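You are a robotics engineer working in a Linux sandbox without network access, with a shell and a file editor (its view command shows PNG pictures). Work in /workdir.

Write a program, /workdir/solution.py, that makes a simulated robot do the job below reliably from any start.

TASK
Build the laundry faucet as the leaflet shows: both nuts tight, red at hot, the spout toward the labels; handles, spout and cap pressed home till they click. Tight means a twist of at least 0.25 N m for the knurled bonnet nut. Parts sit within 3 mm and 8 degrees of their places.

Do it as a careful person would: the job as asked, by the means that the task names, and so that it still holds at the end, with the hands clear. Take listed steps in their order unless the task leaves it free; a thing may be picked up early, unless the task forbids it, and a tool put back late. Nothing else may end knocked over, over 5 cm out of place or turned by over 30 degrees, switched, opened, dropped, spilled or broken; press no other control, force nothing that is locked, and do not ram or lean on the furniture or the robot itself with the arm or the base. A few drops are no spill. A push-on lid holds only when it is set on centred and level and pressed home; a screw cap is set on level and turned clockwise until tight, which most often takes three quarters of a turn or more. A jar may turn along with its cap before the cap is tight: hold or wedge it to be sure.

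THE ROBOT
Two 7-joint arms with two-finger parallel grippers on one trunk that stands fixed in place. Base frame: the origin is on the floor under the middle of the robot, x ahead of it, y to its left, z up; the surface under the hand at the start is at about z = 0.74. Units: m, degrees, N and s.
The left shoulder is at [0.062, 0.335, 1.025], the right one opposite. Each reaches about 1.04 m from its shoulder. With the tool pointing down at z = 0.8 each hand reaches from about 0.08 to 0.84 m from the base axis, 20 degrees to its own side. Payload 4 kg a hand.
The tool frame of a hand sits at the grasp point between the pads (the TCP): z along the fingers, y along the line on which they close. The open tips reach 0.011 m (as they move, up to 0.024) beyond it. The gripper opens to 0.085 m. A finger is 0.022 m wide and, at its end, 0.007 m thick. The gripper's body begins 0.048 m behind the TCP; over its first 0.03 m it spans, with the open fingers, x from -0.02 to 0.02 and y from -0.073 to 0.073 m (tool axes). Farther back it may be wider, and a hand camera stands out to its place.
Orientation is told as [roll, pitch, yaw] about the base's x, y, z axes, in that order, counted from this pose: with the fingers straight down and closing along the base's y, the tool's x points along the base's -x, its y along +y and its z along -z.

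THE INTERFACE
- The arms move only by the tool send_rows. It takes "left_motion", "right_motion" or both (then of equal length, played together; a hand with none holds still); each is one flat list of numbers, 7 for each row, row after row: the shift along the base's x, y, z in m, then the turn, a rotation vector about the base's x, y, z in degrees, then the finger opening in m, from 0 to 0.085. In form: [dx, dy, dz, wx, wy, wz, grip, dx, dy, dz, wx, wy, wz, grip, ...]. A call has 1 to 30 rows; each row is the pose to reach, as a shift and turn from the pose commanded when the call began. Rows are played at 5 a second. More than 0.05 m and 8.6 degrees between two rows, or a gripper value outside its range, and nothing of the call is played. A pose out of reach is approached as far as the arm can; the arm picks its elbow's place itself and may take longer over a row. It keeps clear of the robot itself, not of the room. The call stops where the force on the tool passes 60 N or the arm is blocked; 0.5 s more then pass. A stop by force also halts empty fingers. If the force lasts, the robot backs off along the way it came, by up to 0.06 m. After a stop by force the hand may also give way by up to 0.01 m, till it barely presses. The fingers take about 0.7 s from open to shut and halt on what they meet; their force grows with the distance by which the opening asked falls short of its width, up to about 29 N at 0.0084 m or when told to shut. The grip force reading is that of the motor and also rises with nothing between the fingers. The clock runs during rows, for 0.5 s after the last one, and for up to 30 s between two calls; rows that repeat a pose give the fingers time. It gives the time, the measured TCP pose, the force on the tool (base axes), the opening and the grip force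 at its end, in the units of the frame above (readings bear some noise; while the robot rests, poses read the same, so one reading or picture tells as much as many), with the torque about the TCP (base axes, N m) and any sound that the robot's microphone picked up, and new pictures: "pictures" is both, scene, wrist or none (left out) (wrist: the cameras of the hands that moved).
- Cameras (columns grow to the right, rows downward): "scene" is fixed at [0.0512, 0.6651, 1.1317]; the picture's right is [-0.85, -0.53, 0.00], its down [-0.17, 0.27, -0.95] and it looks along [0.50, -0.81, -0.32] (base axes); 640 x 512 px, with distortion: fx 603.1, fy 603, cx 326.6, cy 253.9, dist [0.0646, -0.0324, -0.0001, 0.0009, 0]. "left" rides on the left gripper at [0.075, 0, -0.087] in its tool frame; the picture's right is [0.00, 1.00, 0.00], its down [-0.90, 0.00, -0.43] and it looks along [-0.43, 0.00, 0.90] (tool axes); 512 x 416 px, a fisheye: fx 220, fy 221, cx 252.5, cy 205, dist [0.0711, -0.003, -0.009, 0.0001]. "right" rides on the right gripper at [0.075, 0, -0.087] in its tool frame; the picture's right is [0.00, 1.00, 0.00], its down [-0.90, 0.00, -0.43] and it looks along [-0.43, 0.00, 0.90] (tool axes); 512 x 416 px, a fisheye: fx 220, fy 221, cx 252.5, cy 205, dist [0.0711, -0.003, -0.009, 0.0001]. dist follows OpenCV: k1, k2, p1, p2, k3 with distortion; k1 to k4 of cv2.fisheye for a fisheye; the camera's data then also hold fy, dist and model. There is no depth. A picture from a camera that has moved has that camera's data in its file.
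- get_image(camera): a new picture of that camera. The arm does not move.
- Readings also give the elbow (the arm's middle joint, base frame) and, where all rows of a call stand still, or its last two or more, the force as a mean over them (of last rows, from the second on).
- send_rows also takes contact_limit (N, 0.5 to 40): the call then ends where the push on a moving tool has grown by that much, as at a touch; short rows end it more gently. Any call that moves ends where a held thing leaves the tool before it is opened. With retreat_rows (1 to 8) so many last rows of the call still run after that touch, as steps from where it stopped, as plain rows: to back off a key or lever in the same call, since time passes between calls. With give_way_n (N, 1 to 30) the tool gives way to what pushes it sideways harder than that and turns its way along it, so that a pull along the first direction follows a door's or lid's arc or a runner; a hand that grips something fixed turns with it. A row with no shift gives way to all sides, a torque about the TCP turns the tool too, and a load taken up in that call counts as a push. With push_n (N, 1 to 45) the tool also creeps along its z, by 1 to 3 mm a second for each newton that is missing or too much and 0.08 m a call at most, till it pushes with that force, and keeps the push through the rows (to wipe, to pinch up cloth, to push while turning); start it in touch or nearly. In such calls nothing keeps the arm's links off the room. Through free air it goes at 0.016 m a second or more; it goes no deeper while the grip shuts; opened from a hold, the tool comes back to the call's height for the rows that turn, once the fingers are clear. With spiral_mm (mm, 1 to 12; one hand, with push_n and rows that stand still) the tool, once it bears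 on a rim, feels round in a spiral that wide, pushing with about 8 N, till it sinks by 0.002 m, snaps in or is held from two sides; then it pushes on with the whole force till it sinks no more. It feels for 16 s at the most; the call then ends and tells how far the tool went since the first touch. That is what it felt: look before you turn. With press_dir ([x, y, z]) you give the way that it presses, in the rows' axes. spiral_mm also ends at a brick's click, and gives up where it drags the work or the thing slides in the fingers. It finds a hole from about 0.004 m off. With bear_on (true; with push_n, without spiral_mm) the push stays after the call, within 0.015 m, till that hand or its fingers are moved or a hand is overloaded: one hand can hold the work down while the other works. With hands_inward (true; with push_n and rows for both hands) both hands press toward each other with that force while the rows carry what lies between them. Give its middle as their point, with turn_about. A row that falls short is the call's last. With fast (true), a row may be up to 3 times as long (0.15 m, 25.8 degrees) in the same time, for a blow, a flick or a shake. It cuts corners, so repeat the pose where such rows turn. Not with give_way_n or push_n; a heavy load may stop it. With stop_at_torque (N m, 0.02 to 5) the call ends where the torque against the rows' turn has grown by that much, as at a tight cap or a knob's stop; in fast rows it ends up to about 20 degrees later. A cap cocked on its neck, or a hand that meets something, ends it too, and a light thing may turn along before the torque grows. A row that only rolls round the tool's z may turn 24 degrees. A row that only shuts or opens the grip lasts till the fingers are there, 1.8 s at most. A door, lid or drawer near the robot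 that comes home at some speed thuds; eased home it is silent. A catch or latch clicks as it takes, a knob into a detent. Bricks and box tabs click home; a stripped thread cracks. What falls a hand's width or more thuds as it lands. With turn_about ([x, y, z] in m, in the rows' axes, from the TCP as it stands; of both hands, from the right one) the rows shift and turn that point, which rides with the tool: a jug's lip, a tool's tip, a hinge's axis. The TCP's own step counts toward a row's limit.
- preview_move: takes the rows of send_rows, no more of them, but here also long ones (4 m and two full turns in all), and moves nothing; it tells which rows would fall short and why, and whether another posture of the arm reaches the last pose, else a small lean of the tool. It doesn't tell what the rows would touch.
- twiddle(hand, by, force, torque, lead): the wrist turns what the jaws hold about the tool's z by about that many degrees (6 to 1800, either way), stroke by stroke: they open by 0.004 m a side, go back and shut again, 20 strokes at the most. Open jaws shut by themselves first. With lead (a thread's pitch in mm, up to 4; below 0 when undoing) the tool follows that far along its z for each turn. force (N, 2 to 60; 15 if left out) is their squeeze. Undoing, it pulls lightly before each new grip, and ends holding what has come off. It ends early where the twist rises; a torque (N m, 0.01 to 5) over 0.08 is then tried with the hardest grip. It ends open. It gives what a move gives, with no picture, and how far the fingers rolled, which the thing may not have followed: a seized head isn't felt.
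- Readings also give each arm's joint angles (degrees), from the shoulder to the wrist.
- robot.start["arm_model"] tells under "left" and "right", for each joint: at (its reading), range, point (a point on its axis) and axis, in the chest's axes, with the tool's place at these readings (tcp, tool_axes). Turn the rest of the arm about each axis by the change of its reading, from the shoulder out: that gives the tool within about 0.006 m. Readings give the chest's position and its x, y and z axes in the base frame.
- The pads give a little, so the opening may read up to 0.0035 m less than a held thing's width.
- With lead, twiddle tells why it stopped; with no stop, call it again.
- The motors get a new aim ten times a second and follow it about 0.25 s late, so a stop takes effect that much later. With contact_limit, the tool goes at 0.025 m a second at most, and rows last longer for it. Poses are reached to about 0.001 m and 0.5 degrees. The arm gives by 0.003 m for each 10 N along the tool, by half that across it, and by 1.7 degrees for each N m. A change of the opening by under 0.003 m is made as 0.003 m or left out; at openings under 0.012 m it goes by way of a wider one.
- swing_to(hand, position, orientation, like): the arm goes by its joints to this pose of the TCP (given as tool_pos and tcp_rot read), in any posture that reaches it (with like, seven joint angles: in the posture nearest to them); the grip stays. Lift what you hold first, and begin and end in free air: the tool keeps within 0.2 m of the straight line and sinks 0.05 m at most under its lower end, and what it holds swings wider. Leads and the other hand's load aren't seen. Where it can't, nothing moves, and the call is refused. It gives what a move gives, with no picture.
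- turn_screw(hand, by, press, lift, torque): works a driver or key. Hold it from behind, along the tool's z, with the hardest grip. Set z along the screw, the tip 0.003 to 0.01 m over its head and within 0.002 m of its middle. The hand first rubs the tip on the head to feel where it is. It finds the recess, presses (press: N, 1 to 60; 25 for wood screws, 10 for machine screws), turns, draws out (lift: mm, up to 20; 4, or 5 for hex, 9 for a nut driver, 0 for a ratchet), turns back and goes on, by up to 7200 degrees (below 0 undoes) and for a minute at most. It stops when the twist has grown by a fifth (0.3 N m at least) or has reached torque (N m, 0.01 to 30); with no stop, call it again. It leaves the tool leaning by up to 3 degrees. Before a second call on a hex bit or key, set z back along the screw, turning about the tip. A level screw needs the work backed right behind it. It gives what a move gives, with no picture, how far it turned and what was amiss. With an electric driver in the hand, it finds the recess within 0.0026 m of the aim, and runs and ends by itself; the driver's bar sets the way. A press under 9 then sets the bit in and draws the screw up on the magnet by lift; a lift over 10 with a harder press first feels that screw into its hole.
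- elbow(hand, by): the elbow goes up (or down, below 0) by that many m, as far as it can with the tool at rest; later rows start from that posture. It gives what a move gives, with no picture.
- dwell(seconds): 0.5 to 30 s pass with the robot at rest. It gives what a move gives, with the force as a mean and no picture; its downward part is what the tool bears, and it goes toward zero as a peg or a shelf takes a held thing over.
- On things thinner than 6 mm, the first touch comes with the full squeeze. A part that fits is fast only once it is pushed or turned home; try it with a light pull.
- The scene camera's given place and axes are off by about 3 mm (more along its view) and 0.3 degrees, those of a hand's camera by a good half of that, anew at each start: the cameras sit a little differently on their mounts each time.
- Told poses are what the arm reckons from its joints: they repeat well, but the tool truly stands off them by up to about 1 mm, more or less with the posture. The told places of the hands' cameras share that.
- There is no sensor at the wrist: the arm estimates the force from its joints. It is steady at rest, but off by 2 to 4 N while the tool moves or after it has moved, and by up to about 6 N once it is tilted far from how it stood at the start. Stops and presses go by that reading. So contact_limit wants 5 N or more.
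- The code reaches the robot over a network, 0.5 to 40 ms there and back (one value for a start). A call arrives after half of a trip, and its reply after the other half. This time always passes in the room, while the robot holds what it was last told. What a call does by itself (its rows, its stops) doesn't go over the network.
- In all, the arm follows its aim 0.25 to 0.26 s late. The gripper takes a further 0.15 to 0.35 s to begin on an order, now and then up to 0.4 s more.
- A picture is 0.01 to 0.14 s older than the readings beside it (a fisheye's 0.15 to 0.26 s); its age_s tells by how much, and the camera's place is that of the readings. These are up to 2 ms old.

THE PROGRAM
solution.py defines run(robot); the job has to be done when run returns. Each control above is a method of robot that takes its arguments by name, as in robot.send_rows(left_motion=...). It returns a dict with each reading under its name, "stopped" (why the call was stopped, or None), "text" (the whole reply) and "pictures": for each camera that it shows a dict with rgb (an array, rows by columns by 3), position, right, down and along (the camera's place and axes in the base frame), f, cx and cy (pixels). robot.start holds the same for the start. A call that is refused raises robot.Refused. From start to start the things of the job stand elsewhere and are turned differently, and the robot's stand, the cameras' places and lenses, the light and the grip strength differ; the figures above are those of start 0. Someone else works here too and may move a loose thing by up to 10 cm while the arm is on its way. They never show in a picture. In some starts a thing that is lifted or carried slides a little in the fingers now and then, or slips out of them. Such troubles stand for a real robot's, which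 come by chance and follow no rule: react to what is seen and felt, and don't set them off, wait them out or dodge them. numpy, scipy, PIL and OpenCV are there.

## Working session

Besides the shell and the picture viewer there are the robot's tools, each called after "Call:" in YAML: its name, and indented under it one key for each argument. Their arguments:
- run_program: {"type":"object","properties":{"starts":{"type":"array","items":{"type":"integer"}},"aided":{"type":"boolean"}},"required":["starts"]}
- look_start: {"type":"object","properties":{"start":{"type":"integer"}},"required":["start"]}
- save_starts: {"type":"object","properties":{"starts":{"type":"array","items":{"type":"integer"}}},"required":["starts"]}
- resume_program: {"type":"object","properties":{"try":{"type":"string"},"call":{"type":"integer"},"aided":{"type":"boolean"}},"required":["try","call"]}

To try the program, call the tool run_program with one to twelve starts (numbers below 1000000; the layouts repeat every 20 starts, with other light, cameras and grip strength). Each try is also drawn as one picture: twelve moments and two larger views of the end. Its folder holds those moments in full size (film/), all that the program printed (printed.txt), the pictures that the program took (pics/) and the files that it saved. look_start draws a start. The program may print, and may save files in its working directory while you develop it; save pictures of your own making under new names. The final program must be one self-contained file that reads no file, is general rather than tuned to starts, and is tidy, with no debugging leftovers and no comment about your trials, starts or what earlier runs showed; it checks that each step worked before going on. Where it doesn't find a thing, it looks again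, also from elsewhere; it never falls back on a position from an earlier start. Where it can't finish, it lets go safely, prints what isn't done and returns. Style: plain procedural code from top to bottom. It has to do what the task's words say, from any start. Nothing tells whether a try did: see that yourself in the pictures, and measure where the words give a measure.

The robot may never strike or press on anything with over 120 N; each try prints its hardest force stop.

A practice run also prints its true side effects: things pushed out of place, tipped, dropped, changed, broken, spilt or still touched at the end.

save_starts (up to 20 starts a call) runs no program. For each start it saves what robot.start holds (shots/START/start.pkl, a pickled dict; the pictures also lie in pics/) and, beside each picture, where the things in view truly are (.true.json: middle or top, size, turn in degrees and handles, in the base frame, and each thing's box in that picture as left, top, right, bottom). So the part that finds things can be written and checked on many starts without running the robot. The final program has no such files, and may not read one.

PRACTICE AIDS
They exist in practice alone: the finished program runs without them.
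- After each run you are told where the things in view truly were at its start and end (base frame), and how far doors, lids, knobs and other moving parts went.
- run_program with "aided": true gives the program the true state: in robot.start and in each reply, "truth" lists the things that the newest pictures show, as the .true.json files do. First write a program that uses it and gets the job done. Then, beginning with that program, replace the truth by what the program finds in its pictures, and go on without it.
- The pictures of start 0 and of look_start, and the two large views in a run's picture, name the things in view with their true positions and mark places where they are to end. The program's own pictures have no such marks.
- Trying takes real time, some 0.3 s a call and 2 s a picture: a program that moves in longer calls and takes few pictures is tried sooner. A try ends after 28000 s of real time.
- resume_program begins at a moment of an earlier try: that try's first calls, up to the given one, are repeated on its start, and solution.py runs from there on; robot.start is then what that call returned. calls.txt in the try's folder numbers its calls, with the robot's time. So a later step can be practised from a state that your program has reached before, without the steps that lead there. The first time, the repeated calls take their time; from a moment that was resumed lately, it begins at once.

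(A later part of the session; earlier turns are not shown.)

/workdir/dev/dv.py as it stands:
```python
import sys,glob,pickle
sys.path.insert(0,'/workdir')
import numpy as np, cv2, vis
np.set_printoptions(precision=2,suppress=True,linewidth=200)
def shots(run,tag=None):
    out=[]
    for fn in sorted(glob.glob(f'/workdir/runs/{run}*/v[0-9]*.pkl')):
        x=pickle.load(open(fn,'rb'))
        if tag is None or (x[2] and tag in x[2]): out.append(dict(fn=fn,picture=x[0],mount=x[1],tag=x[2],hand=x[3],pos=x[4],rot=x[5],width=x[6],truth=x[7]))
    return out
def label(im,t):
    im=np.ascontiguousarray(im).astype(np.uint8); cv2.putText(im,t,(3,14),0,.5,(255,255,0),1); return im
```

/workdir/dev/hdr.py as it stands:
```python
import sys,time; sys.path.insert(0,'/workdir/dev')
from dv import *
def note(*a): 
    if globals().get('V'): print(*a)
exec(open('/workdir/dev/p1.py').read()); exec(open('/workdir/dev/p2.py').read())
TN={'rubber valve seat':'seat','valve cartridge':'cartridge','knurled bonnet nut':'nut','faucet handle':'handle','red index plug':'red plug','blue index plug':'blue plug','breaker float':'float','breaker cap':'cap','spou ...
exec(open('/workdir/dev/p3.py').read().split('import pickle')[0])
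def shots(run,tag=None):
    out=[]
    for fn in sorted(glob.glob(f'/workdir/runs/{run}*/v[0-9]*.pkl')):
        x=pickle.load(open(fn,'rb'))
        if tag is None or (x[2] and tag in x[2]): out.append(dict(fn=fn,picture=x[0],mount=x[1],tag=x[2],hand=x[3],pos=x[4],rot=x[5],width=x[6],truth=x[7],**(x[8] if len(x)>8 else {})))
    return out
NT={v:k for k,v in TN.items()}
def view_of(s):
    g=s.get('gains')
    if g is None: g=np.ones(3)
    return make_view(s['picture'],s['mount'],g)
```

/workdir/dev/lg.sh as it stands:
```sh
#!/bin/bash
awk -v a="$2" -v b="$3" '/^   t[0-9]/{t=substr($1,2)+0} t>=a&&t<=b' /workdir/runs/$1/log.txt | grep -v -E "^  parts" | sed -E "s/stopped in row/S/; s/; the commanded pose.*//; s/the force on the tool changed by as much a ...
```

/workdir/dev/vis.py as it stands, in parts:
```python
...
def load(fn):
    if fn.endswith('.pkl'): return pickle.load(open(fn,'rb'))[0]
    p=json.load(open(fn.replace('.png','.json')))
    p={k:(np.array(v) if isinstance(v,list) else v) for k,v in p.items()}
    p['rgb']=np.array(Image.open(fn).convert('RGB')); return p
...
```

View /tmp/o.png

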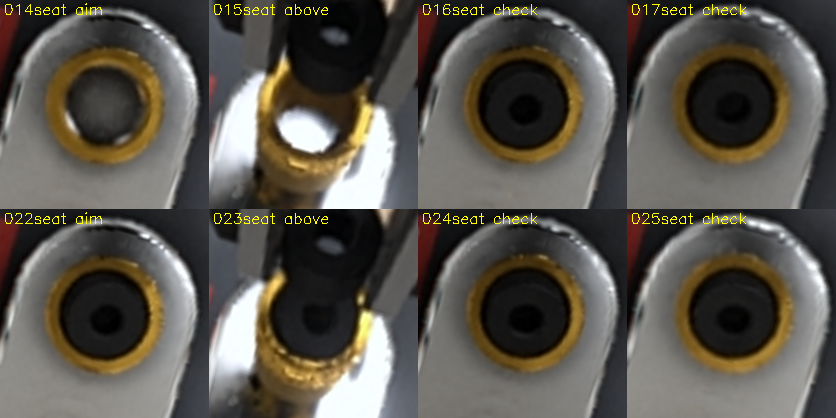

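```bash
cd /workdir; cat > /tmp/r.py <<'E'
exec(open('/workdir/dev/hdr.py').read())
import json
st=pickle.load(open('/workdir/shots/0/start.pkl','rb')); M=st['arm_model']['right']
print(type(M), M if len(str(M))<2500 else str(M)[:2500])
E
python3 /tmp/r.py; dev/lg.sh 010_start70 48 80 | grep -v shot | head -30;  dev/lg.sh 010_start73 52 62 | grep -v shot; dev/lg.sh 010_start63 480 520 | grep -v shot | grep -B8 "STEP handle hot 1"
```

```text
<class 'dict'> {'at': [-40.05, 25.29, -86.75, 86.21, 25.31, 91.9, 134.57], 'range': [[-175.0, 175.0], [-126.0, 126.0], [-175.0, 175.0], [2.0, 145.0], [-175.0, 175.0], [-117.0, 117.0], [-175.0, 175.0]], 'point': [[0.06, -0.33, -0.1284], [0.0565, -0.3341, 0.0], [0.1212, -0.3968, 0.1902], [0.1858, -0.4507, 0.3832], [0.328, -0.2984, 0.3933], [0.4022, -0.2229, 0.3971], [0.4024, -0.2226, 0.2296]], 'axis': [[0.0, 0.0, 1.0], [0.6434, 0.7655, 0.0], [-0.327, 0.2748, -0.9042], [-0.6545, 0.6243, 0.4265], [-0.7018, -0.7115, -0.0357], [-0.7119, 0.7023, -0.0008], [-0.0023, -0.0012, 1.0]], 'slides': [False, False, False, False, False, False, False], 'tcp': [0.4028, -0.2224, 0.0876], 'tool_axes': [[-1.0, 0.0006, -0.0023], [0.0006, 1.0, 0.0012], [0.0023, 0.0012, -1.0]]}
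 t48.5 l [402.9 313.2 989.9] e [-0.2 0.6 -0.1] [-0.1, 0.1, 90.1] F [0.4, -2.5, -0.9] w 0.0851 0.2 
 t50.8 l [330. 237.2 875.9] e [-0.4 0.1 -0.1] [0.1, 0.0, 90.3] F [-0.7, -0.1, -2.0] w 0.0395 0.0 
 t51.9 l [330.6 236.9 860. ] e [ 0.2 -0.2 0. ] [0.1, 0.0, 90.2] F [-2.7, 0.7, -2.0] w 0.0395 0.1 
 measure seat [0.3304 0.1612 0.7525] d [ 0. -0.9] dr -0.2 share 0.76 True
 t53.0 l [330.1 236.9 876.1] e [-0.4 -0.2 0.1] [0.0, 0.0, 90.0] F [0.2, -1.1, 0.8] w 0.0395 0.0 
 t53.9 l [330.2 161.3 876.1] e [-0.2 0.1 0.1] [0.0, -0.2, 89.8] F [1.7, -0.3, 0.0] w 0.0395 0.0 
 t55.5 l [329.8 161.5 784.2] e [-0.6 0.3 0.6] [0.0, 0.0, 89.8] F [-2.1, 0.0, -1.0] w 0.0395 0.0 
 hover seat [ 0.1 -3.6] 10.26 0.28
STEP seat hot 1
 t56.8 l [330.4 161.7 876.4] e [0. 0.5 0.4] [-0.2, 0.0, 89.8] F [-1.7, 0.7, -0.9] w 0.0395 0.0 
 t58.5 l [330.8 236.6 990.2] e [0.4 0.4 0.2] [0.0, 0.0, 89.8] F [-1.4, -2.0, 0.8] w 0.0395 0.0 
 t60.1 l [329.4 236.2 876.2] e [-0.3 -0.3 0.2] [0.1, 0.0, 89.8] F [-2.8, 0.5, -2.5] w 0.0395 0.0 
 t61.2 l [329.1 236.5 860. ] e [-0.6 -0. 0. ] [0.0, 0.0, 89.8] F [-0.3, -1.5, 1.5] w 0.0395 0.1 
 measure seat [0.3305 0.1611 0.7525] d [ 0.8 -0.4] dr -0.01 share 0.77 True
 t62.2 l [329.1 236.6 876.2] e [-0.6 0.1 0.2] [-0.1, 0.0, 89.8] F [0.3, -0.2, -0.4] w 0.0395 0.1 
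 t63.1 l [330.2 161.1 875.3] e [-0.3 -0. -0.7] [0.0, -0.2, 89.8] F [-0.7, -0.9, -0.7] w 0.0395 0.0 
 t64.6 l [330.1 161.1 783.8] e [-0.4 -0. 0.2] [0.1, 0.0, 90.2] F [-3.1, -0.8, 0.9] w 0.0395 0.1 
 t65.9 l [330.9 161.2 771.5] e [ 0.4 0.1 -0.1] [0.1, 0.0, 90.3] F [-0.4, -0.6, -0.9] w 0.0395 0.2 {CL: 8} 
 t67.1 l [330.9 161.2 771.5] e [ 0.4 0.1 -0.1] [0.1, 0.0, 90.3] F [-0.4, -0.6, -0.9] w 0.0196 2.1 
 t68.4 l [330.6 161. 880.5] e [ 0.1 -0.1 0.9] [-0.1, 0.1, 90.3] F [-1.6, -0.6, 0.7] w 0.0196 1.9 
 seat in hand [11.252907 5.7458572] [ 89.17991 104.477234]
 t72.2 l [282.1 -95.9 879.6] e [0.1 0.3 0. ] [0.1, -0.1, -164.4] F [-2.9, -2.1, -0.5] w 0.0196 1.9 
 body [ 0.4027 -0.0622 15.7599] 0.52
 mark [0.21 0.1 ] 0.0 0.94
 t73.5 l [354.5 -75.6 879.8] e [0.6 0.3 0.2] [0.0, 0.1, -164.0] F [-1.6, -1.1, 0.7] w 0.0196 2.6 
 t74.4 l [354. -74.9 859.3] e [ 0.1 1. -0.2] [0.0, 0.1, -164.0] F [-0.7, -1.0, -0.6] w 0.0196 2.1 
 above 0.84 [ 0.354 -0.0759 0.812 ]
 t75.2 l [353.4 -76.7 859.8] e [-0.4 0. 0.3] [0.0, 0.2, -164.0] F [-0.2, -1.1, -0.4] w 0.0196 2.1 
 t78.2 l [354.2 -76.4 836.3] e [0.4 0.3 7.2] [-0.1, 0.1, -164.0] F [-1.6, -2.6, 2.0] w 0.0196 2.2 {CL: 6.0} S 13 TOUCH
 FOOT seat 0.8088 True
 t52.0 l [476.9 224.8 876. ] e [0.2 0.4 0. ] [0.0, -0.2, 90.2] F [0.5, 1.1, 0.8] w 0.0399 0.2 
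 t53.5 l [476.3 224.3 783.7] e [-0.4 -0.1 0.1] [0.0, 0.0, 90.2] F [0.2, 0.4, 0.3] w 0.0399 0.0 
 hover seat [-0.6 -0.7] 9.85 0.77
 t54.9 l [476.4 223.8 771.2] e [-0.3 -0.6 -0.4] [0.0, 0.0, 90.2] F [0.2, 0.0, 1.5] w 0.0399 0.0 {CL: 8} 
 t56.8 l [476.5 224.1 771.1] e [-0.2 -0.3 -0.5] [0.0, 0.0, 90.0] F [-0.5, -0.7, 0.5] w 0.0267 0.0 S 1 the held thing left the tool
 t58.1 l [476.5 224.1 771.1] e [0. 0. 0.] [0.0, 0.0, 90.0] F [-0.5, -0.8, 0.5] w 0.0396 0.2 
 t59.6 l [476.6 224.3 876. ] e [0.1 0.2 0. ] [0.0, 0.0, 90.1] F [-0.4, 0.0, -1.0] w 0.0396 0.1 
STEP seat hot 1
 t61.4 l [476.3 299.2 990.5] e [-0.2 0.1 0.5] [0.0, 0.0, 90.0] F [-0.1, -0.8, 0.1] w 0.0396 0.1 
STEP handle hot 0
 t486.2 l [663. 300.5 886.6] e [-0.1 -0.4 -0.4] [0.1, -0.2, 89.9] F [-0.1, 1.0, 1.2] w 0.0571 0.0 
 t487.6 l [662.8 301.7 860.9] e [-0.3 0.8 0.9] [-0.1, -0.1, 89.9] F [1.1, 1.5, 1.1] w 0.0571 0.1 
 measure handle [0.6638 0.225 0.773 ] d [ 0.7 -0.9] dr 0.23 share 0.79 True
 t488.4 l [663.5 301.6 886.7] e [ 0.5 0.3 -0.3] [-0.1, 0.3, 89.9] F [-0.3, 1.1, -0.6] w 0.0571 0.1 
 t489.3 l [663.8 224.8 886.6] e [-0. -0.2 -0.4] [0.1, -0.1, 90.5] F [-0.8, 1.8, 0.8] w 0.0571 0.1 
 t490.8 l [664.1 224.9 800.7] e [ 0.3 -0.1 0.2] [0.1, 0.1, 89.9] F [-0.7, 1.8, 0.3] w 0.0571 0.1 
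 hover handle [2.7 2.6] 19.0 0.24
STEP handle hot 1
```

```bash
cd /workdir && wc -l dev/p*.py && cat dev/p1.py
```

```text
  289 dev/p1.py
  117 dev/p2.py
  185 dev/p3.py
  394 dev/p4.py
  985 total
"""Builds the laundry faucet in the leaflet's order, guided by the hand cameras."""
import cv2
import numpy as np
from scipy.ndimage import gaussian_filter1d
from scipy.optimize import least_squares
from scipy.spatial.transform import Rotation

# ---------------------------------------------------------------- dimensions (m)

TABLE = 0.740
TRAY = 0.744
DECK = 0.7752
PLATE = 0.792
VALVE_TOP = 0.812
CENTRE_TOP = 0.808
VALVE_SPACING = 0.0508
LABEL_OFFSET = 0.044
LABEL_HALF = (0.0201, 0.0111)

# Per part: its hand and height; the level and radii of the rims that show from above; how far over its foot
# the finger tips grip it, and its width there; the height of its foot at the mouth of its place, where the hand
# can lower it no more, and when home; the radius and height of the rim that marks its place; the force (N)
# with which it is pressed while held.
FIELDS = ("hand", "height", "level", "radii", "tips", "width", "mouth", "rest", "home", "mark", "force")
PARTS = {name: dict(zip(FIELDS, row)) for name, row in {
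    "seat": ("left", .009, .0085, (.00985,), .0035, .0192, .8125, .8085, .792, (.01445, .812), 0),
    "cartridge": ("left", .040, .015, (.00987,), .027, .008, .812, .801, .801, (.01445, .812), 0),
    "nut": ("left", .017, .016, (.01855, .007), .004, .0381, .820, .810, .804, (.01445, .812), 0),
    "collar": ("right", .0175, .017, (.01735, .0137), .007, .0348, .808, .792, .792, (.0128, .808), 0),
    "handle": ("left", .029, .029, (.0187, .0072), .010, .0381, .841, .828, .827, (.0189, .820), 24),
    "red plug": ("right", .016, .015, (.0093,), .0095, .0189, .856, .849, .849, (.0069, .856), 12),
    "blue plug": ("right", .016, .015, (.0093,), .0095, .0189, .856, .849, .849, (.0069, .856), 12),
    "spout": ("right", .084, .084, (.00715, .012), .0695, .024, .808, .7937, .792, (.0128, .808), 28),
    "float": ("right", .023, .022, (.0069,), .015, .0139, .876, .862, .862, (.0071, .876), 0),
    "cap": ("right", .032, .026, (.015,), .010, .0308, .876, .8635, .862, (.0075, .876), 18),
}.items()}
CLICKING = ("handle", "spout", "cap")

PLACES = {"hot": -VALVE_SPACING, "middle": 0.0, "cold": VALVE_SPACING}
STEPS = [("seat", "hot"), ("seat", "cold"), ("cartridge", "hot"), ("cartridge", "cold"),
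         ("nut", "hot"), ("nut", "cold"), ("collar", "middle"), ("handle", "hot"), ("handle", "cold"),
         ("red plug", "hot"), ("blue plug", "cold"), ("spout", "middle"), ("float", "middle"), ("cap", "middle")]

WOOD = np.array([1.125, 1.0, 0.83])
UP = np.array([0.0, 0.0, 1.0])
DOWN_POSE = np.diag([-1.0, 1.0, -1.0])
CAMERA_IN_TOOL = np.array([0.075, 0.0, -0.087])
SIDE = {"left": 1, "right": -1}

world = {}


def turn(vector):
    """Rotation matrix of a rotation vector given in degrees."""
    return Rotation.from_rotvec(np.asarray(vector, float), degrees=True).as_matrix()


def heading(angle):
    return np.array([np.cos(np.radians(angle)), np.sin(np.radians(angle)), 0.0])


def bearing(vector):
    return float(np.degrees(np.arctan2(vector[1], vector[0])))


def wrap(angle, period=360.0):
    return (angle + period / 2) % period - period / 2


def at(point, z):
    return np.array([point[0], point[1], z], float)


def gap(a, b):
    return float(np.hypot(a[0] - b[0], a[1] - b[1]))


# ---------------------------------------------------------------- cameras

def make_view(picture, mount, gains):
    """A white-balanced picture with its camera's pose, corrected by the measured error of the mount."""
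    axes = np.column_stack([picture["right"], picture["down"], picture["along"]])
    return {"picture": picture, "rgb": np.asarray(picture["rgb"], np.float32) * np.float32(gains),
            "origin": np.asarray(picture["position"]) + axes @ mount[:3],
            "axes": axes @ turn(mount[3:])}


def project(view, points):
    picture = view["picture"]
    local = (np.asarray(points) - view["origin"]) @ view["axes"]
    radius = np.hypot(local[..., 0], local[..., 1]) + 1e-12
    angle = np.arctan2(radius, local[..., 2])
    k, square = picture["dist"], angle * angle
    scale = angle * (1 + square * (k[0] + square * (k[1] + square * (k[2] + square * k[3])))) / radius
    return (picture["cx"] + picture["f"] * scale * local[..., 0],
            picture["cy"] + picture["fy"] * scale * local[..., 1])


def colours(view, points):
    """The picture's colours at a two-dimensional array of points in the room."""
    u, v = project(view, points)
    return np.clip(cv2.remap(view["rgb"], u.astype(np.float32), v.astype(np.float32), cv2.INTER_CUBIC), 0, 255)


def plane_grid(centre, half, step):
    """A square grid of level points: rows run along x, columns along y."""
    offsets = np.arange(-round(half / step), round(half / step) + 1) * step
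    return centre + offsets[:, None, None] * np.array([1.0, 0, 0]) + offsets[None, :, None] * np.array([0, 1.0, 0])


def white_balance(view):
    """Gains for red, green and blue that give the table's wood its plain colour."""
    pixels = colours(view, plane_grid(at(view["origin"], TABLE), 0.2, 0.004)).reshape(-1, 3)
    r, g, b = pixels.T
    wood = pixels[(r > 1.1 * b) & (r < 2.2 * b) & (g > b) & (g > 50)]
    if len(wood) < 500:
        return np.ones(3)
    colour = np.median(wood, axis=0)
    return np.clip(WOOD * colour[1] / colour, 0.85, 1.18)


def opponents(rgb):
    """Brightness and two colour differences."""
    r, g, b = rgb[..., 0], rgb[..., 1], rgb[..., 2]
    return np.stack([(r + g + b) / 6, r - g, (r + g) / 2 - b], axis=-1)


def find_edges(view, points, normals, span, channels=opponents):
    """How far along its normal the strongest edge lies from each point, and its strength."""
    step = 1e-4
    offsets = np.arange(-span - 6 * step, span + 6.5 * step, step)
    line = channels(colours(view, points[:, None] + offsets[None, :, None] * normals[:, None]))
    slope = gaussian_filter1d(line, 2.0, axis=1, order=1, mode="nearest")[:, 6:-6]
    slope = np.linalg.norm(slope, axis=2) if slope.ndim == 3 else -slope
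    best = slope.argmax(axis=1)
    peak = np.clip(best, 1, slope.shape[1] - 2)
    before, top, after = (slope[np.arange(len(points)), peak + i] for i in (-1, 0, 1))
    fine = np.clip(0.5 * (before - after) / np.minimum(before - 2 * top + after, -1e-9), -1, 1)
    return offsets[peak + 6] + fine * step, np.where(best == peak, top, 0.0)


def robust_solve(matrix, values, weights, scale):
    """Linear least squares that leaves outliers aside."""
    now = weights
    for width in (4, 2, 1, 1, 1, 1):
        normal = matrix.T @ (matrix * now[:, None]) + 1e-3 * np.eye(matrix.shape[1])
        solution = np.linalg.solve(normal, matrix.T @ (values * now))
        misses = matrix @ solution - values
        now = weights / (1 + (misses / (width * scale)) ** 2)
    return solution, misses


def ring_scores(rgb, step, radii):
    """For each pixel, how well the edges around it follow circles of these radii."""
    smooth = cv2.GaussianBlur(opponents(rgb), (0, 0), max(0.0004 / step, 0.6))
    level = cv2.GaussianBlur(rgb.mean(axis=2), (0, 0), 0.002 / step) + 25
    along_x = cv2.Sobel(smooth, cv2.CV_32F, 0, 1) / (8e3 * step)
    along_y = cv2.Sobel(smooth, cv2.CV_32F, 1, 0) / (8e3 * step)
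    xx, yy, xy = (along_x ** 2).sum(2), (along_y ** 2).sum(2), (along_x * along_y).sum(2)
    power = xx + yy + (0.045 * level) ** 2
    reach = int(max(radii) / step + 0.001 / step + 2)
    x, y = np.mgrid[-reach:reach + 1, -reach:reach + 1] * step
    rings = [np.exp(-0.5 * ((np.hypot(x, y) - r) / max(0.0003, 0.5 * step)) ** 2) for r in radii]
    band = sum(ring / ring.sum() for ring in rings) / len(rings)
    twice = 2 * np.arctan2(y, x)
    return (cv2.filter2D((xx - yy) / power, -1, (band * np.cos(twice)).astype(np.float32))
            + cv2.filter2D(2 * xy / power, -1, (band * np.sin(twice)).astype(np.float32)))


def fit_ring(view, centre, radius, search, others=(), channels=opponents):
    """Fits a level circle near the centre: its centre, its radius and the share of its rim that is seen."""
    step = 0.0004
    grid = plane_grid(centre, search + radius + 0.003, step)
    scores = ring_scores(colours(view, grid), step, (radius,) + tuple(others))
    scores[np.linalg.norm(grid - centre, axis=2) > search] = -1
    centre = grid.reshape(-1, 3)[scores.argmax()].copy()
    normals = np.array([heading(a) for a in range(0, 360, 4)])
    matrix = np.column_stack([normals[:, :2], np.ones(len(normals))])
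    for span in (0.0015, 0.0009):
        offsets, strength = find_edges(view, centre + radius * normals, normals, span, channels)
        weights = np.clip(strength / (np.percentile(strength, 60) + 1e-6), 0, 1)
        change, misses = robust_solve(matrix, offsets, weights, 0.00015)
        centre[:2] += change[:2]
        radius += change[2]
    return centre, radius, float(np.mean((np.abs(misses) < 0.0004) & (strength > 0.4)))


# ---------------------------------------------------------------- the faucet body

def body_point(body, along, across, z):
    """A point of the body: along runs from hot to cold, across away from the labels."""
    return at(body[:2], z) + along * heading(body[2]) + across * heading(body[2] + 90)


def label_outline(side):
    """Points and outward normals of a label's rim, in the body's axes."""
    points, normals = [], []
    for axis in (0, 1):
        for sign in (-1, 1):
            for share in np.linspace(-0.85, 0.85, 24 if axis else 14):
                normal, tangent = np.eye(3)[axis] * sign, np.eye(3)[1 - axis]
                points.append(normal * LABEL_HALF[axis] + tangent * share * LABEL_HALF[1 - axis])
                normals.append(normal)
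    return np.array(points) + [side * VALVE_SPACING, -LABEL_OFFSET, DECK], np.array(normals)


def label_edges(view, body, span):
    """The rims of both labels as the view shows them: expected points, normals, offsets, weights."""
    spin, found = turn(UP * body[2]), []
    for side, mix in ((-1, [1.0, -0.25, -0.25]), (1, [-0.25, -0.25, 1.0])):
        points, normals = label_outline(side)
        points, normals = points @ spin.T + at(body, 0), normals @ spin.T
        offsets, strength = find_edges(view, points, normals, span, lambda rgb: rgb @ np.float32(mix))
        rim = points + offsets[:, None] * normals
        inside, outside = colours(view, np.array([rim - 0.0012 * normals, rim + 0.0015 * normals]))
        main, other = (0, 2) if side < 0 else (2, 0)
        real = (inside[:, main] > 1.3 * inside[:, other] + 5) & (outside[:, main] < 0.85 * inside[:, main])
        found.append((points, normals, offsets, (real & (strength > 0.6)).astype(float)))
    return [np.concatenate(column) for column in zip(*found)]


def fit_body(view, body, spans=(0.004, 0.002, 0.001)):
    """Refines the body's (x, y, yaw) on its labels; also gives the share of their rims that fits."""
    body = np.array(body, float)
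    for span in spans:
        points, normals, offsets, weights = label_edges(view, body, span)
        levers = np.cross(points - at(body, DECK), normals)[:, 2]
        outward = (points - at(view["origin"], DECK)) / (view["origin"][2] - DECK)
        matrix = np.column_stack([normals[:, :2], levers / 0.05, (outward * normals).sum(1)])
        matrix = np.vstack([matrix, [0, 0, 0, 0.3]])
        change, misses = robust_solve(matrix, np.append(offsets, 0), np.append(weights, 1), span / 6)
        body += [change[0], change[1], np.degrees(change[2] / 0.05)]
    return body, float(np.mean((np.abs(misses[:-1]) < 0.0005) * weights))


def find_body(view):
    """Looks for the red and the blue label at their spacing; gives (x, y, yaw) or None."""
    step = 0.0015
    grid = plane_grid(at(view["origin"], DECK), 0.42, step)
    rgb = cv2.GaussianBlur(colours(view, grid), (0, 0), 0.7)
    r, g, b = rgb[..., 0], rgb[..., 1], rgb[..., 2]
    blobs = []
    for mask in ((r > 1.45 * g + 5) & (g < 1.3 * b + 8), (b > 1.15 * g + 5) & (b > 1.4 * r)):
        mask = cv2.morphologyEx(mask.astype(np.uint8), cv2.MORPH_CLOSE, np.ones((7, 7), np.uint8))
        count, labels, stats, _ = cv2.connectedComponentsWithStats(mask)
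        areas = stats[:, cv2.CC_STAT_AREA] * step ** 2
        blobs.append([grid[labels == i].mean(axis=0) for i in range(1, count) if 3e-4 < areas[i] < 2e-3])
    best, best_share = None, 0.4
    for hot in blobs[0]:
        for cold in blobs[1]:
            if abs(gap(hot, cold) - 2 * VALVE_SPACING) < 0.016:
                yaw = bearing(cold - hot)
                centre = (hot + cold) / 2 + LABEL_OFFSET * heading(yaw + 90)
                body, share = fit_body(view, [centre[0], centre[1], yaw], (0.008, 0.004, 0.002, 0.0015))
                if share > best_share:
                    best, best_share = body, share
    return best


def fit_mount(pictures, gains, body):
    """Finds the error of a camera's mount from pictures of the labels taken at several wrist angles."""
    values = np.concatenate([np.zeros(6), body, [0.0, 0.0]])
    prior = np.array([0.002] * 3 + [0.2] * 3)
    for span in (0.005, 0.002, 0.001):
        rays = []
        for picture in pictures:
            view = make_view(picture, values[:6], gains)
            points, normals, offsets, weights = label_edges(view, values[6:9], span)
            keep, back = weights > 0, turn(-UP * values[8])
            seen = (points + offsets[:, None] * normals - view["origin"]) @ view["axes"]
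            rays.append((seen[keep], (points[keep] - at(values[6:8], 0)) @ back.T, normals[keep] @ back.T))

        def misses(x):
            found = [x[:6] / prior * 0.0003, [x[9] * 0.3]]
            for picture, (seen, points, normals) in zip(pictures, rays):
                axes = np.column_stack([picture["right"], picture["down"], picture["along"]])
                origin = picture["position"] + axes @ x[:3]
                ray = seen @ (axes @ turn(x[3:6])).T
                hit = origin + ray * ((DECK + x[9] - origin[2]) / ray[:, 2:]) - at(x[6:8], 0)
                found.append((((hit @ turn(UP * x[8]) - points) * normals).sum(axis=1) - x[10]) * 0.3)
            return np.concatenate(found) * 1e3

        fit = least_squares(misses, values, loss="soft_l1", f_scale=0.15,
                            x_scale=np.concatenate([prior, [0.002, 0.002, 1, 0.002, 0.002]]))
        values = fit.x
    counts = [len(seen) for seen, _, _ in rays]
    spread = np.median(np.abs(fit.fun[7:])) / 300 if sum(counts) else 1.0
    note("mount", np.round(values[:3] * 1e3, 2), np.round(values[3:6], 2), np.round(values[6:9], 4), np.round(values[9:] * 1e3, 2), counts, round(spread * 1e3, 3))  #dbg
    return values[:6], values[6:9], min(counts) > 50 and spread < 0.0004
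```

```bash
cd /workdir && cat dev/p2.py dev/p3.py
```

```text
# ---------------------------------------------------------------- the loose parts

def body_heights(points):
    """The height of the faucet, as far as it is built, under these points; zero beside it."""
    body = world["body"]
    along, across = ((points - at(body, 0)) @ heading(body[2] + angle) for angle in (0, 90))
    heights = np.where((np.abs(along) < 0.1) & (np.abs(across) < 0.06), DECK, 0.0)
    heights[np.hypot(np.maximum(np.abs(along) - VALVE_SPACING, 0), across) < 0.028] = PLATE
    for place, top in world["tops"].items():
        heights[np.hypot(along - PLACES[place], across) < 0.02] = top
    if ("spout", "middle") in world["done"]:
        heights[(np.abs(along) < 0.013) & (across < -0.02) & (across > -0.142)] = 0.863
    return heights


def band_colour(view, centre, inner, outer):
    """The median colour between two circles."""
    spokes = np.array([heading(angle) for angle in range(0, 360, 10)])
    points = centre + np.linspace(inner, outer, 4)[:, None, None] * spokes
    return np.median(colours(view, points).reshape(-1, 3), axis=0) + 1.0


def tint(colour):
    red, blue = colour[0] / colour[1], colour[2] / colour[1]
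    if blue > 1.25 and red < 0.95:
        return "blue"
    if red > 1.35 and blue > 0.7:
        return "red"
    if blue < 0.65 and red > 1.0:
        return "yellow"
    if blue < 0.9 and red > 1.05:
        return "wood"
    return "teal" if red < 0.86 else "grey"


def colours_fit(view, name, centre):
    """Whether the colours in and around this rim are those of the named part."""
    radius = max(PARTS[name]["radii"])
    core = band_colour(view, centre, 0.0005, min(0.33 * radius, 0.0045))
    rim = band_colour(view, centre, 0.78 * radius, 0.92 * radius)
    around = band_colour(view, centre, radius + 0.006, radius + 0.016)
    depth = core.mean() / rim.mean()
    if name == "seat":
        return rim.mean() < 0.7 * around.mean() and core.mean() < 0.8 * around.mean()
    if name == "cartridge":
        return tint(core) in ("yellow", "red") and tint(rim) in ("grey", "wood")
    if name == "float":
        return tint(core) == tint(rim) == "yellow"
    if name.endswith("plug"):
        return tint(core) == name.split()[0]
    low, high = {"nut": (0, 0.5), "handle": (0.35, 0.8), "collar": (0, 1.5), "spout": (0, 9), "cap": (0.5, 9)}[name]
    return tint(rim) == "grey" and low < depth < high


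def tube_direction(view, hub, angles):
    """The direction, among these, in which the spout's tube leaves the top of its hub, and how clearly."""
    reach, beside = np.arange(0.024, 0.112, 0.002), np.arange(-0.010, 0.0101, 0.0005)
    energies, clarities = [], []
    for angle in angles:
        axis = hub + reach[:, None] * (heading(angle) + 0.19 * UP) - 0.043 * UP
        strip = colours(view, axis[:, None] + beside[None, :, None] * heading(angle + 90)).mean(axis=2)
        slopes = np.diff(np.log(strip + 20), axis=1)
        energies.append(np.mean(slopes.mean(axis=0) ** 2))
        clarities.append(energies[-1] / (np.mean(slopes ** 2) + 0.002))
    best = int(np.argmax(energies))
    return float(angles[best]), float(clarities[best])


def spot_parts(view, hand):
    """Everything in the view that may be one of this hand's parts, standing upright."""
    step, found = 0.001, []
    flat = plane_grid(at(view["origin"], 0), 0.85 * (view["origin"][2] - TRAY), step)
    floor = np.maximum(body_heights(flat), TRAY)
    for name, part in PARTS.items():
        if part["hand"] != hand or all(done in world["done"] for done in STEPS if done[0] == name):
            continue
        grid = flat + (floor[..., None] + part["level"]) * UP
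        scores = ring_scores(colours(view, grid), step, part["radii"])
        scores[floor > PLATE] = 0
        peaks = (scores > 0.42) & (scores == cv2.dilate(scores, np.ones((25, 25), np.uint8)))
        for centre, score in zip(grid[peaks], scores[peaks]):
            radius, foot = max(part["radii"]), centre - part["level"] * UP
            ground = "body" if foot[2] > TRAY + 0.01 else tint(band_colour(view, foot, radius + 0.008, radius + 0.022))
            if ground not in ("teal", "wood", "body") or not colours_fit(view, name, centre):
                continue
            if ground == "wood":
                foot += (centre - view["origin"]) * (TRAY - TABLE) / (view["origin"][2] - centre[2])
            tube, clarity = tube_direction(view, centre, np.arange(0, 360, 2)) if name == "spout" else (0.0, 1.0)
            if clarity > 0.15:
                found.append({"name": name, "foot": foot, "tube": tube, "score": score + 0.2 * (ground == "teal")})
    return found


def measure_part(view, name, foot, search):
    """The exact middle of the foot of this part, standing near here, or None."""
    part = PARTS[name]
    centre, radius, share = fit_ring(view, foot + part["level"] * UP, part["radii"][0], search, part["radii"][1:])
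    note("  measure", name, np.round(centre, 4), "d", np.round((centre - foot)[:2] * 1e3, 1), "dr", round((radius - part["radii"][0]) * 1e3, 2), "share", round(share, 2), colours_fit(view, name, centre))  #dbg
    if share > 0.55 and abs(radius - part["radii"][0]) < 0.00055 and colours_fit(view, name, centre):
        return centre - part["level"] * UP
    return None


def room_heights(points, but=None):
    """The height of what stands under these points, leaving out the part at the given place."""
    heights = np.maximum(body_heights(points), TABLE)
    for item in world["loose"]:
        if but is None or gap(item["foot"], but) > 0.02:
            part, offsets = PARTS[item["name"]], (points - item["foot"])[..., :2]
            if item["name"] == "spout":
                along = heading(item["tube"])[:2]
                offsets = offsets - np.clip(offsets @ along, 0, 0.135)[..., None] * along
            under = np.linalg.norm(offsets, axis=-1) < max(part["radii"]) + 0.004
            heights[under] = np.maximum(heights[under], item["foot"][2] + part["height"])
    return heights


# ---------------------------------------------------------------- moving the arms

def tool_axes(yaw, lean=0.0):
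    """The tool's axes at this yaw, leaned about the line on which the fingers close."""
    return turn(UP * yaw) @ turn([0, lean, 0]) @ DOWN_POSE


def tip_length(opening):
    """How far the finger tips reach beyond the TCP at this opening."""
    return float(np.interp(opening, [0, 0.02, 0.04, 0.06, 0.085], [0.024, 0.0241, 0.0226, 0.0190, 0.0108]))


def reading(hand, name):
    return np.array(world["reply"][hand + "_" + name], float)


def measured_axes(hand):
    return Rotation.from_euler("xyz", reading(hand, "tcp_rot"), degrees=True).as_matrix() @ DOWN_POSE


def take_reply(hand, reply, exact):
    """Notes a reply and keeps the estimate of the commanded pose in step with the readings."""
    world["reply"], arm = reply, world[hand]
    position, axes = reading(hand, "tool_pos"), measured_axes(hand)
    heard = reply["text"].partition("heard:")[2].split("\n")[0]
    world["clicked"] = world["clicked"] or "snap" in heard or "click" in heard
    if "left the tool" in reply["text"]:
        world["near"] = position
    if "on the row's line" in reply["text"]:
        arm["position"] = at(arm["position"], position[2])
    elif not exact or arm["free"] and np.linalg.norm(position - arm["position"]) > 0.003:
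        arm["samples"] = 0
        arm["yaw"] += wrap(bearing(axes[:, 1]) - 90 - arm["yaw"])
        arm["position"], arm["axes"] = position, axes
    elif arm["free"]:
        arm["samples"] = min(arm["samples"] + 1, 8)
        error = Rotation.from_matrix(axes @ arm["axes"].T).as_rotvec(degrees=True)
        arm["position"] = arm["position"] + (position - arm["position"]) / arm["samples"]
        arm["axes"] = turn(error / arm["samples"]) @ arm["axes"]
    return reply


def move(hand, position, yaw=None, grip=None, lean=None, step=0.045, rest=0, free=True, **options):
    """Moves the TCP in a straight line; what is left out stays as it is."""
    arm = world[hand]
    yaw, lean = arm["yaw"] if yaw is None else yaw, arm["lean"] if lean is None else lean
    arm["grip"], arm["free"] = arm["grip"] if grip is None else float(np.clip(grip, 0, 0.085)), free
    start, start_yaw, start_lean = arm["position"], arm["yaw"], arm["lean"]
    angle = np.hypot(yaw - start_yaw, lean - start_lean)
    count = max(1, int(np.ceil(max(np.linalg.norm(position - start) / step, angle / 7.8))))
    for shares in np.array_split(np.arange(1, count + 1) / count, int(np.ceil(count / 22))):
        rows = []
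        for share in shares:
            point = start + share * (position - start)
            angles = start_yaw + share * (yaw - start_yaw), start_lean + share * (lean - start_lean)
            spin = Rotation.from_matrix(tool_axes(*angles) @ arm["axes"].T).as_rotvec(degrees=True)
            rows += [*(point - arm["position"]), *spin, arm["grip"]]
        rows += rows[-7:] * (rest if shares[-1] == 1 else 0)
        reply = world["robot"].send_rows(**{hand + "_motion": [float(v) for v in rows]}, pictures="none", **options)
        arm.update(position=point, yaw=angles[0], lean=angles[1], axes=tool_axes(*angles))
        take_reply(hand, reply, not reply["stopped"] and "push_n" not in options)
        log(hand, position, options)  #dbg
        if reply["stopped"]:
            break
    return reply


def set_grip(hand, opening):
    move(hand, world[hand]["position"], grip=opening, free=False)


def rise(hand, z):
    """Goes straight up to this height; says whether it got there."""
    position = world[hand]["position"]
    return position[2] > z - 0.002 or not move(hand, at(position, z), step=0.03)["stopped"]


def cruise_height(hand):
    """A TCP height at which the fingers and their load pass over the faucet and all parts."""
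    return max(0.83, *world["tops"].values()) + 0.022 + world[hand]["drop"]


def travel(hand, target, yaw, grip=None, rest=0):
    """Goes up, across and down to the target; says whether it got there."""
    cruise = cruise_height(hand)
    if not rise(hand, cruise):
        return False
    if target[2] < cruise - 0.001 and move(hand, at(target, cruise), yaw, grip)["stopped"]:
        return False
    return not move(hand, target, yaw, grip, step=0.045 if target[2] > cruise - 0.001 else 0.025, rest=rest)["stopped"]


def settle(hand, position):
    """Corrects the small sideways error with which the arm has reached a pose in free air."""
    error = at(position - reading(hand, "tool_pos"), 0)
    if np.linalg.norm(error) > 0.0005:
        move(hand, world[hand]["position"] + error, free=False)


def lower(hand, z, force=6.0, step=0.002):
    """Goes straight down to this height, or till the push has grown by the force; says whether it has."""
    return bool(move(hand, at(world[hand]["position"], z), step=step, free=False, contact_limit=force)["stopped"])


def unload(hand):
    """Takes the load off a hand that is pushing down."""
    z = reading(hand, "tool_pos")[2]
    if z > world[hand]["position"][2] + 0.0005:
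        move(hand, at(world[hand]["position"], z), free=False)


def press(hand, force):
    """Presses down on what the hand touches, then takes the load off."""
    unload(hand)
    lower(hand, world[hand]["position"][2] - 0.002 - 0.00075 * force, force)
    unload(hand)


def let_go(hand, opening):
    """Opens the fingers, makes sure that they have opened, and rises clear."""
    for _ in range(3):
        set_grip(hand, opening)
        if reading(hand, "width") > opening - 0.003:
            break
    world[hand].update(drop=tip_length(0), held=None)
    for _ in range(2):
        rise(hand, cruise_height(hand))


def look(hand):
    arm, picture = world[hand], world["robot"].get_image(camera=hand)["pictures"][hand]
    if arm["gains"] is None:
        arm["gains"] = white_balance(make_view(picture, arm["mount"], np.ones(3)))
    return make_view(picture, arm["mount"], arm["gains"])


def camera_over(point, z, yaw):
    """Where the TCP, at this height, has to be for the camera to stand straight over the point."""
    return at(point, z) + CAMERA_IN_TOOL[0] * heading(yaw)


def handy_yaw(hand, yaw, period=360.0):
    """The yaw, among those a period apart, that leaves the wrist most room."""
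    middle = 150.0 * SIDE[hand]
    return middle + wrap(yaw - middle, period)


def overlap(position, yaw, opening, but=None):
    """How far the fingers, the gripper and the camera at this pose would reach into things, summed."""
    half, tip = opening / 2, tip_length(opening)
    fingers = ((half, tip), (half + 0.008, tip), (half + 0.018, -0.005), (half + 0.028, -0.03), (0.073, -0.048))
    outline = [(x, side * y, z) for side in (-1, 1) for x in (-0.011, 0, 0.011) for y, z in fingers]
    outline += [(x, y, -0.055) for x in (0.03, 0.055, 0.08, 0.105) for y in (-0.025, 0, 0.025)]
    points = position + np.array(outline) @ tool_axes(yaw).T
    return float(np.maximum(room_heights(points, but) + 0.002 - points[:, 2], 0).sum())


def go_home(hand):
    """Swings the arm to its waiting place, in a posture that leaves the wrist room to turn."""
    side = SIDE[hand]
    rise(hand, cruise_height(hand) + 0.06)
    reply = world["robot"].swing_to(hand=hand, position=[0.40, 0.34 * side, 1.03], orientation=[0, 0, 90 * side],
                                    like=[0, 15, 0, 100, 0, 65, 90])
    world[hand].update(yaw=90.0 * side, lean=0.0)
    take_reply(hand, reply, False)
    log(hand, world[hand]["position"], "home")  #dbg
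import pickle  #dbg
np.set_printoptions(suppress=True, linewidth=200)  #dbg
def note(*a):  #dbg
    with open("log.txt", "a") as f: print(*a, file=f)  #dbg
def keep_shot(hand, reply):  #dbg
    world["shots"] = world.get("shots", 0) + 1  #dbg
    note("   shot", world["shots"], world.get("tag"))  #dbg
    pickle.dump((reply["pictures"][hand], world[hand]["mount"], world.get("tag"), hand, reading(hand, "tool_pos"), reading(hand, "tcp_rot"), reading(hand, "width"), reply.get("truth"), dict(gains=world[hand]["gains"], body=world["body"], held=world[hand]["held"], tops=dict(world["tops"]), done=list(world["done"]))), open("v%03d.pkl" % world["shots"], "wb"))  #dbg
def log(hand, position, options):  #dbg
    r = world["reply"]  #dbg
    extra = [l for l in r["text"].split("\n") if not l.startswith(("left", "right", "chest", "clock", "truth")) and l.strip()]  #dbg
    note("   t%.1f" % r["clock"], hand[0], np.round(reading(hand, "tool_pos") * 1e3, 1), "e", np.round((reading(hand, "tool_pos") - position) * 1e3, 1), r[hand + "_tcp_rot"], "F", r[hand + "_ft_force"], "w", r[hand + "_width"], r[hand + "_grasp_force"], options or "", " ".join(extra)[:330])  #dbg
def look(hand):  #dbg
    arm, reply = world[hand], world["robot"].get_image(camera=hand)  #dbg
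    if arm["gains"] is None: arm["gains"] = white_balance(make_view(reply["pictures"][hand], arm["mount"], np.ones(3))); note("gains", arm["gains"])  #dbg
    keep_shot(hand, reply)  #dbg
    return make_view(reply["pictures"][hand], arm["mount"], arm["gains"])  #dbg
```

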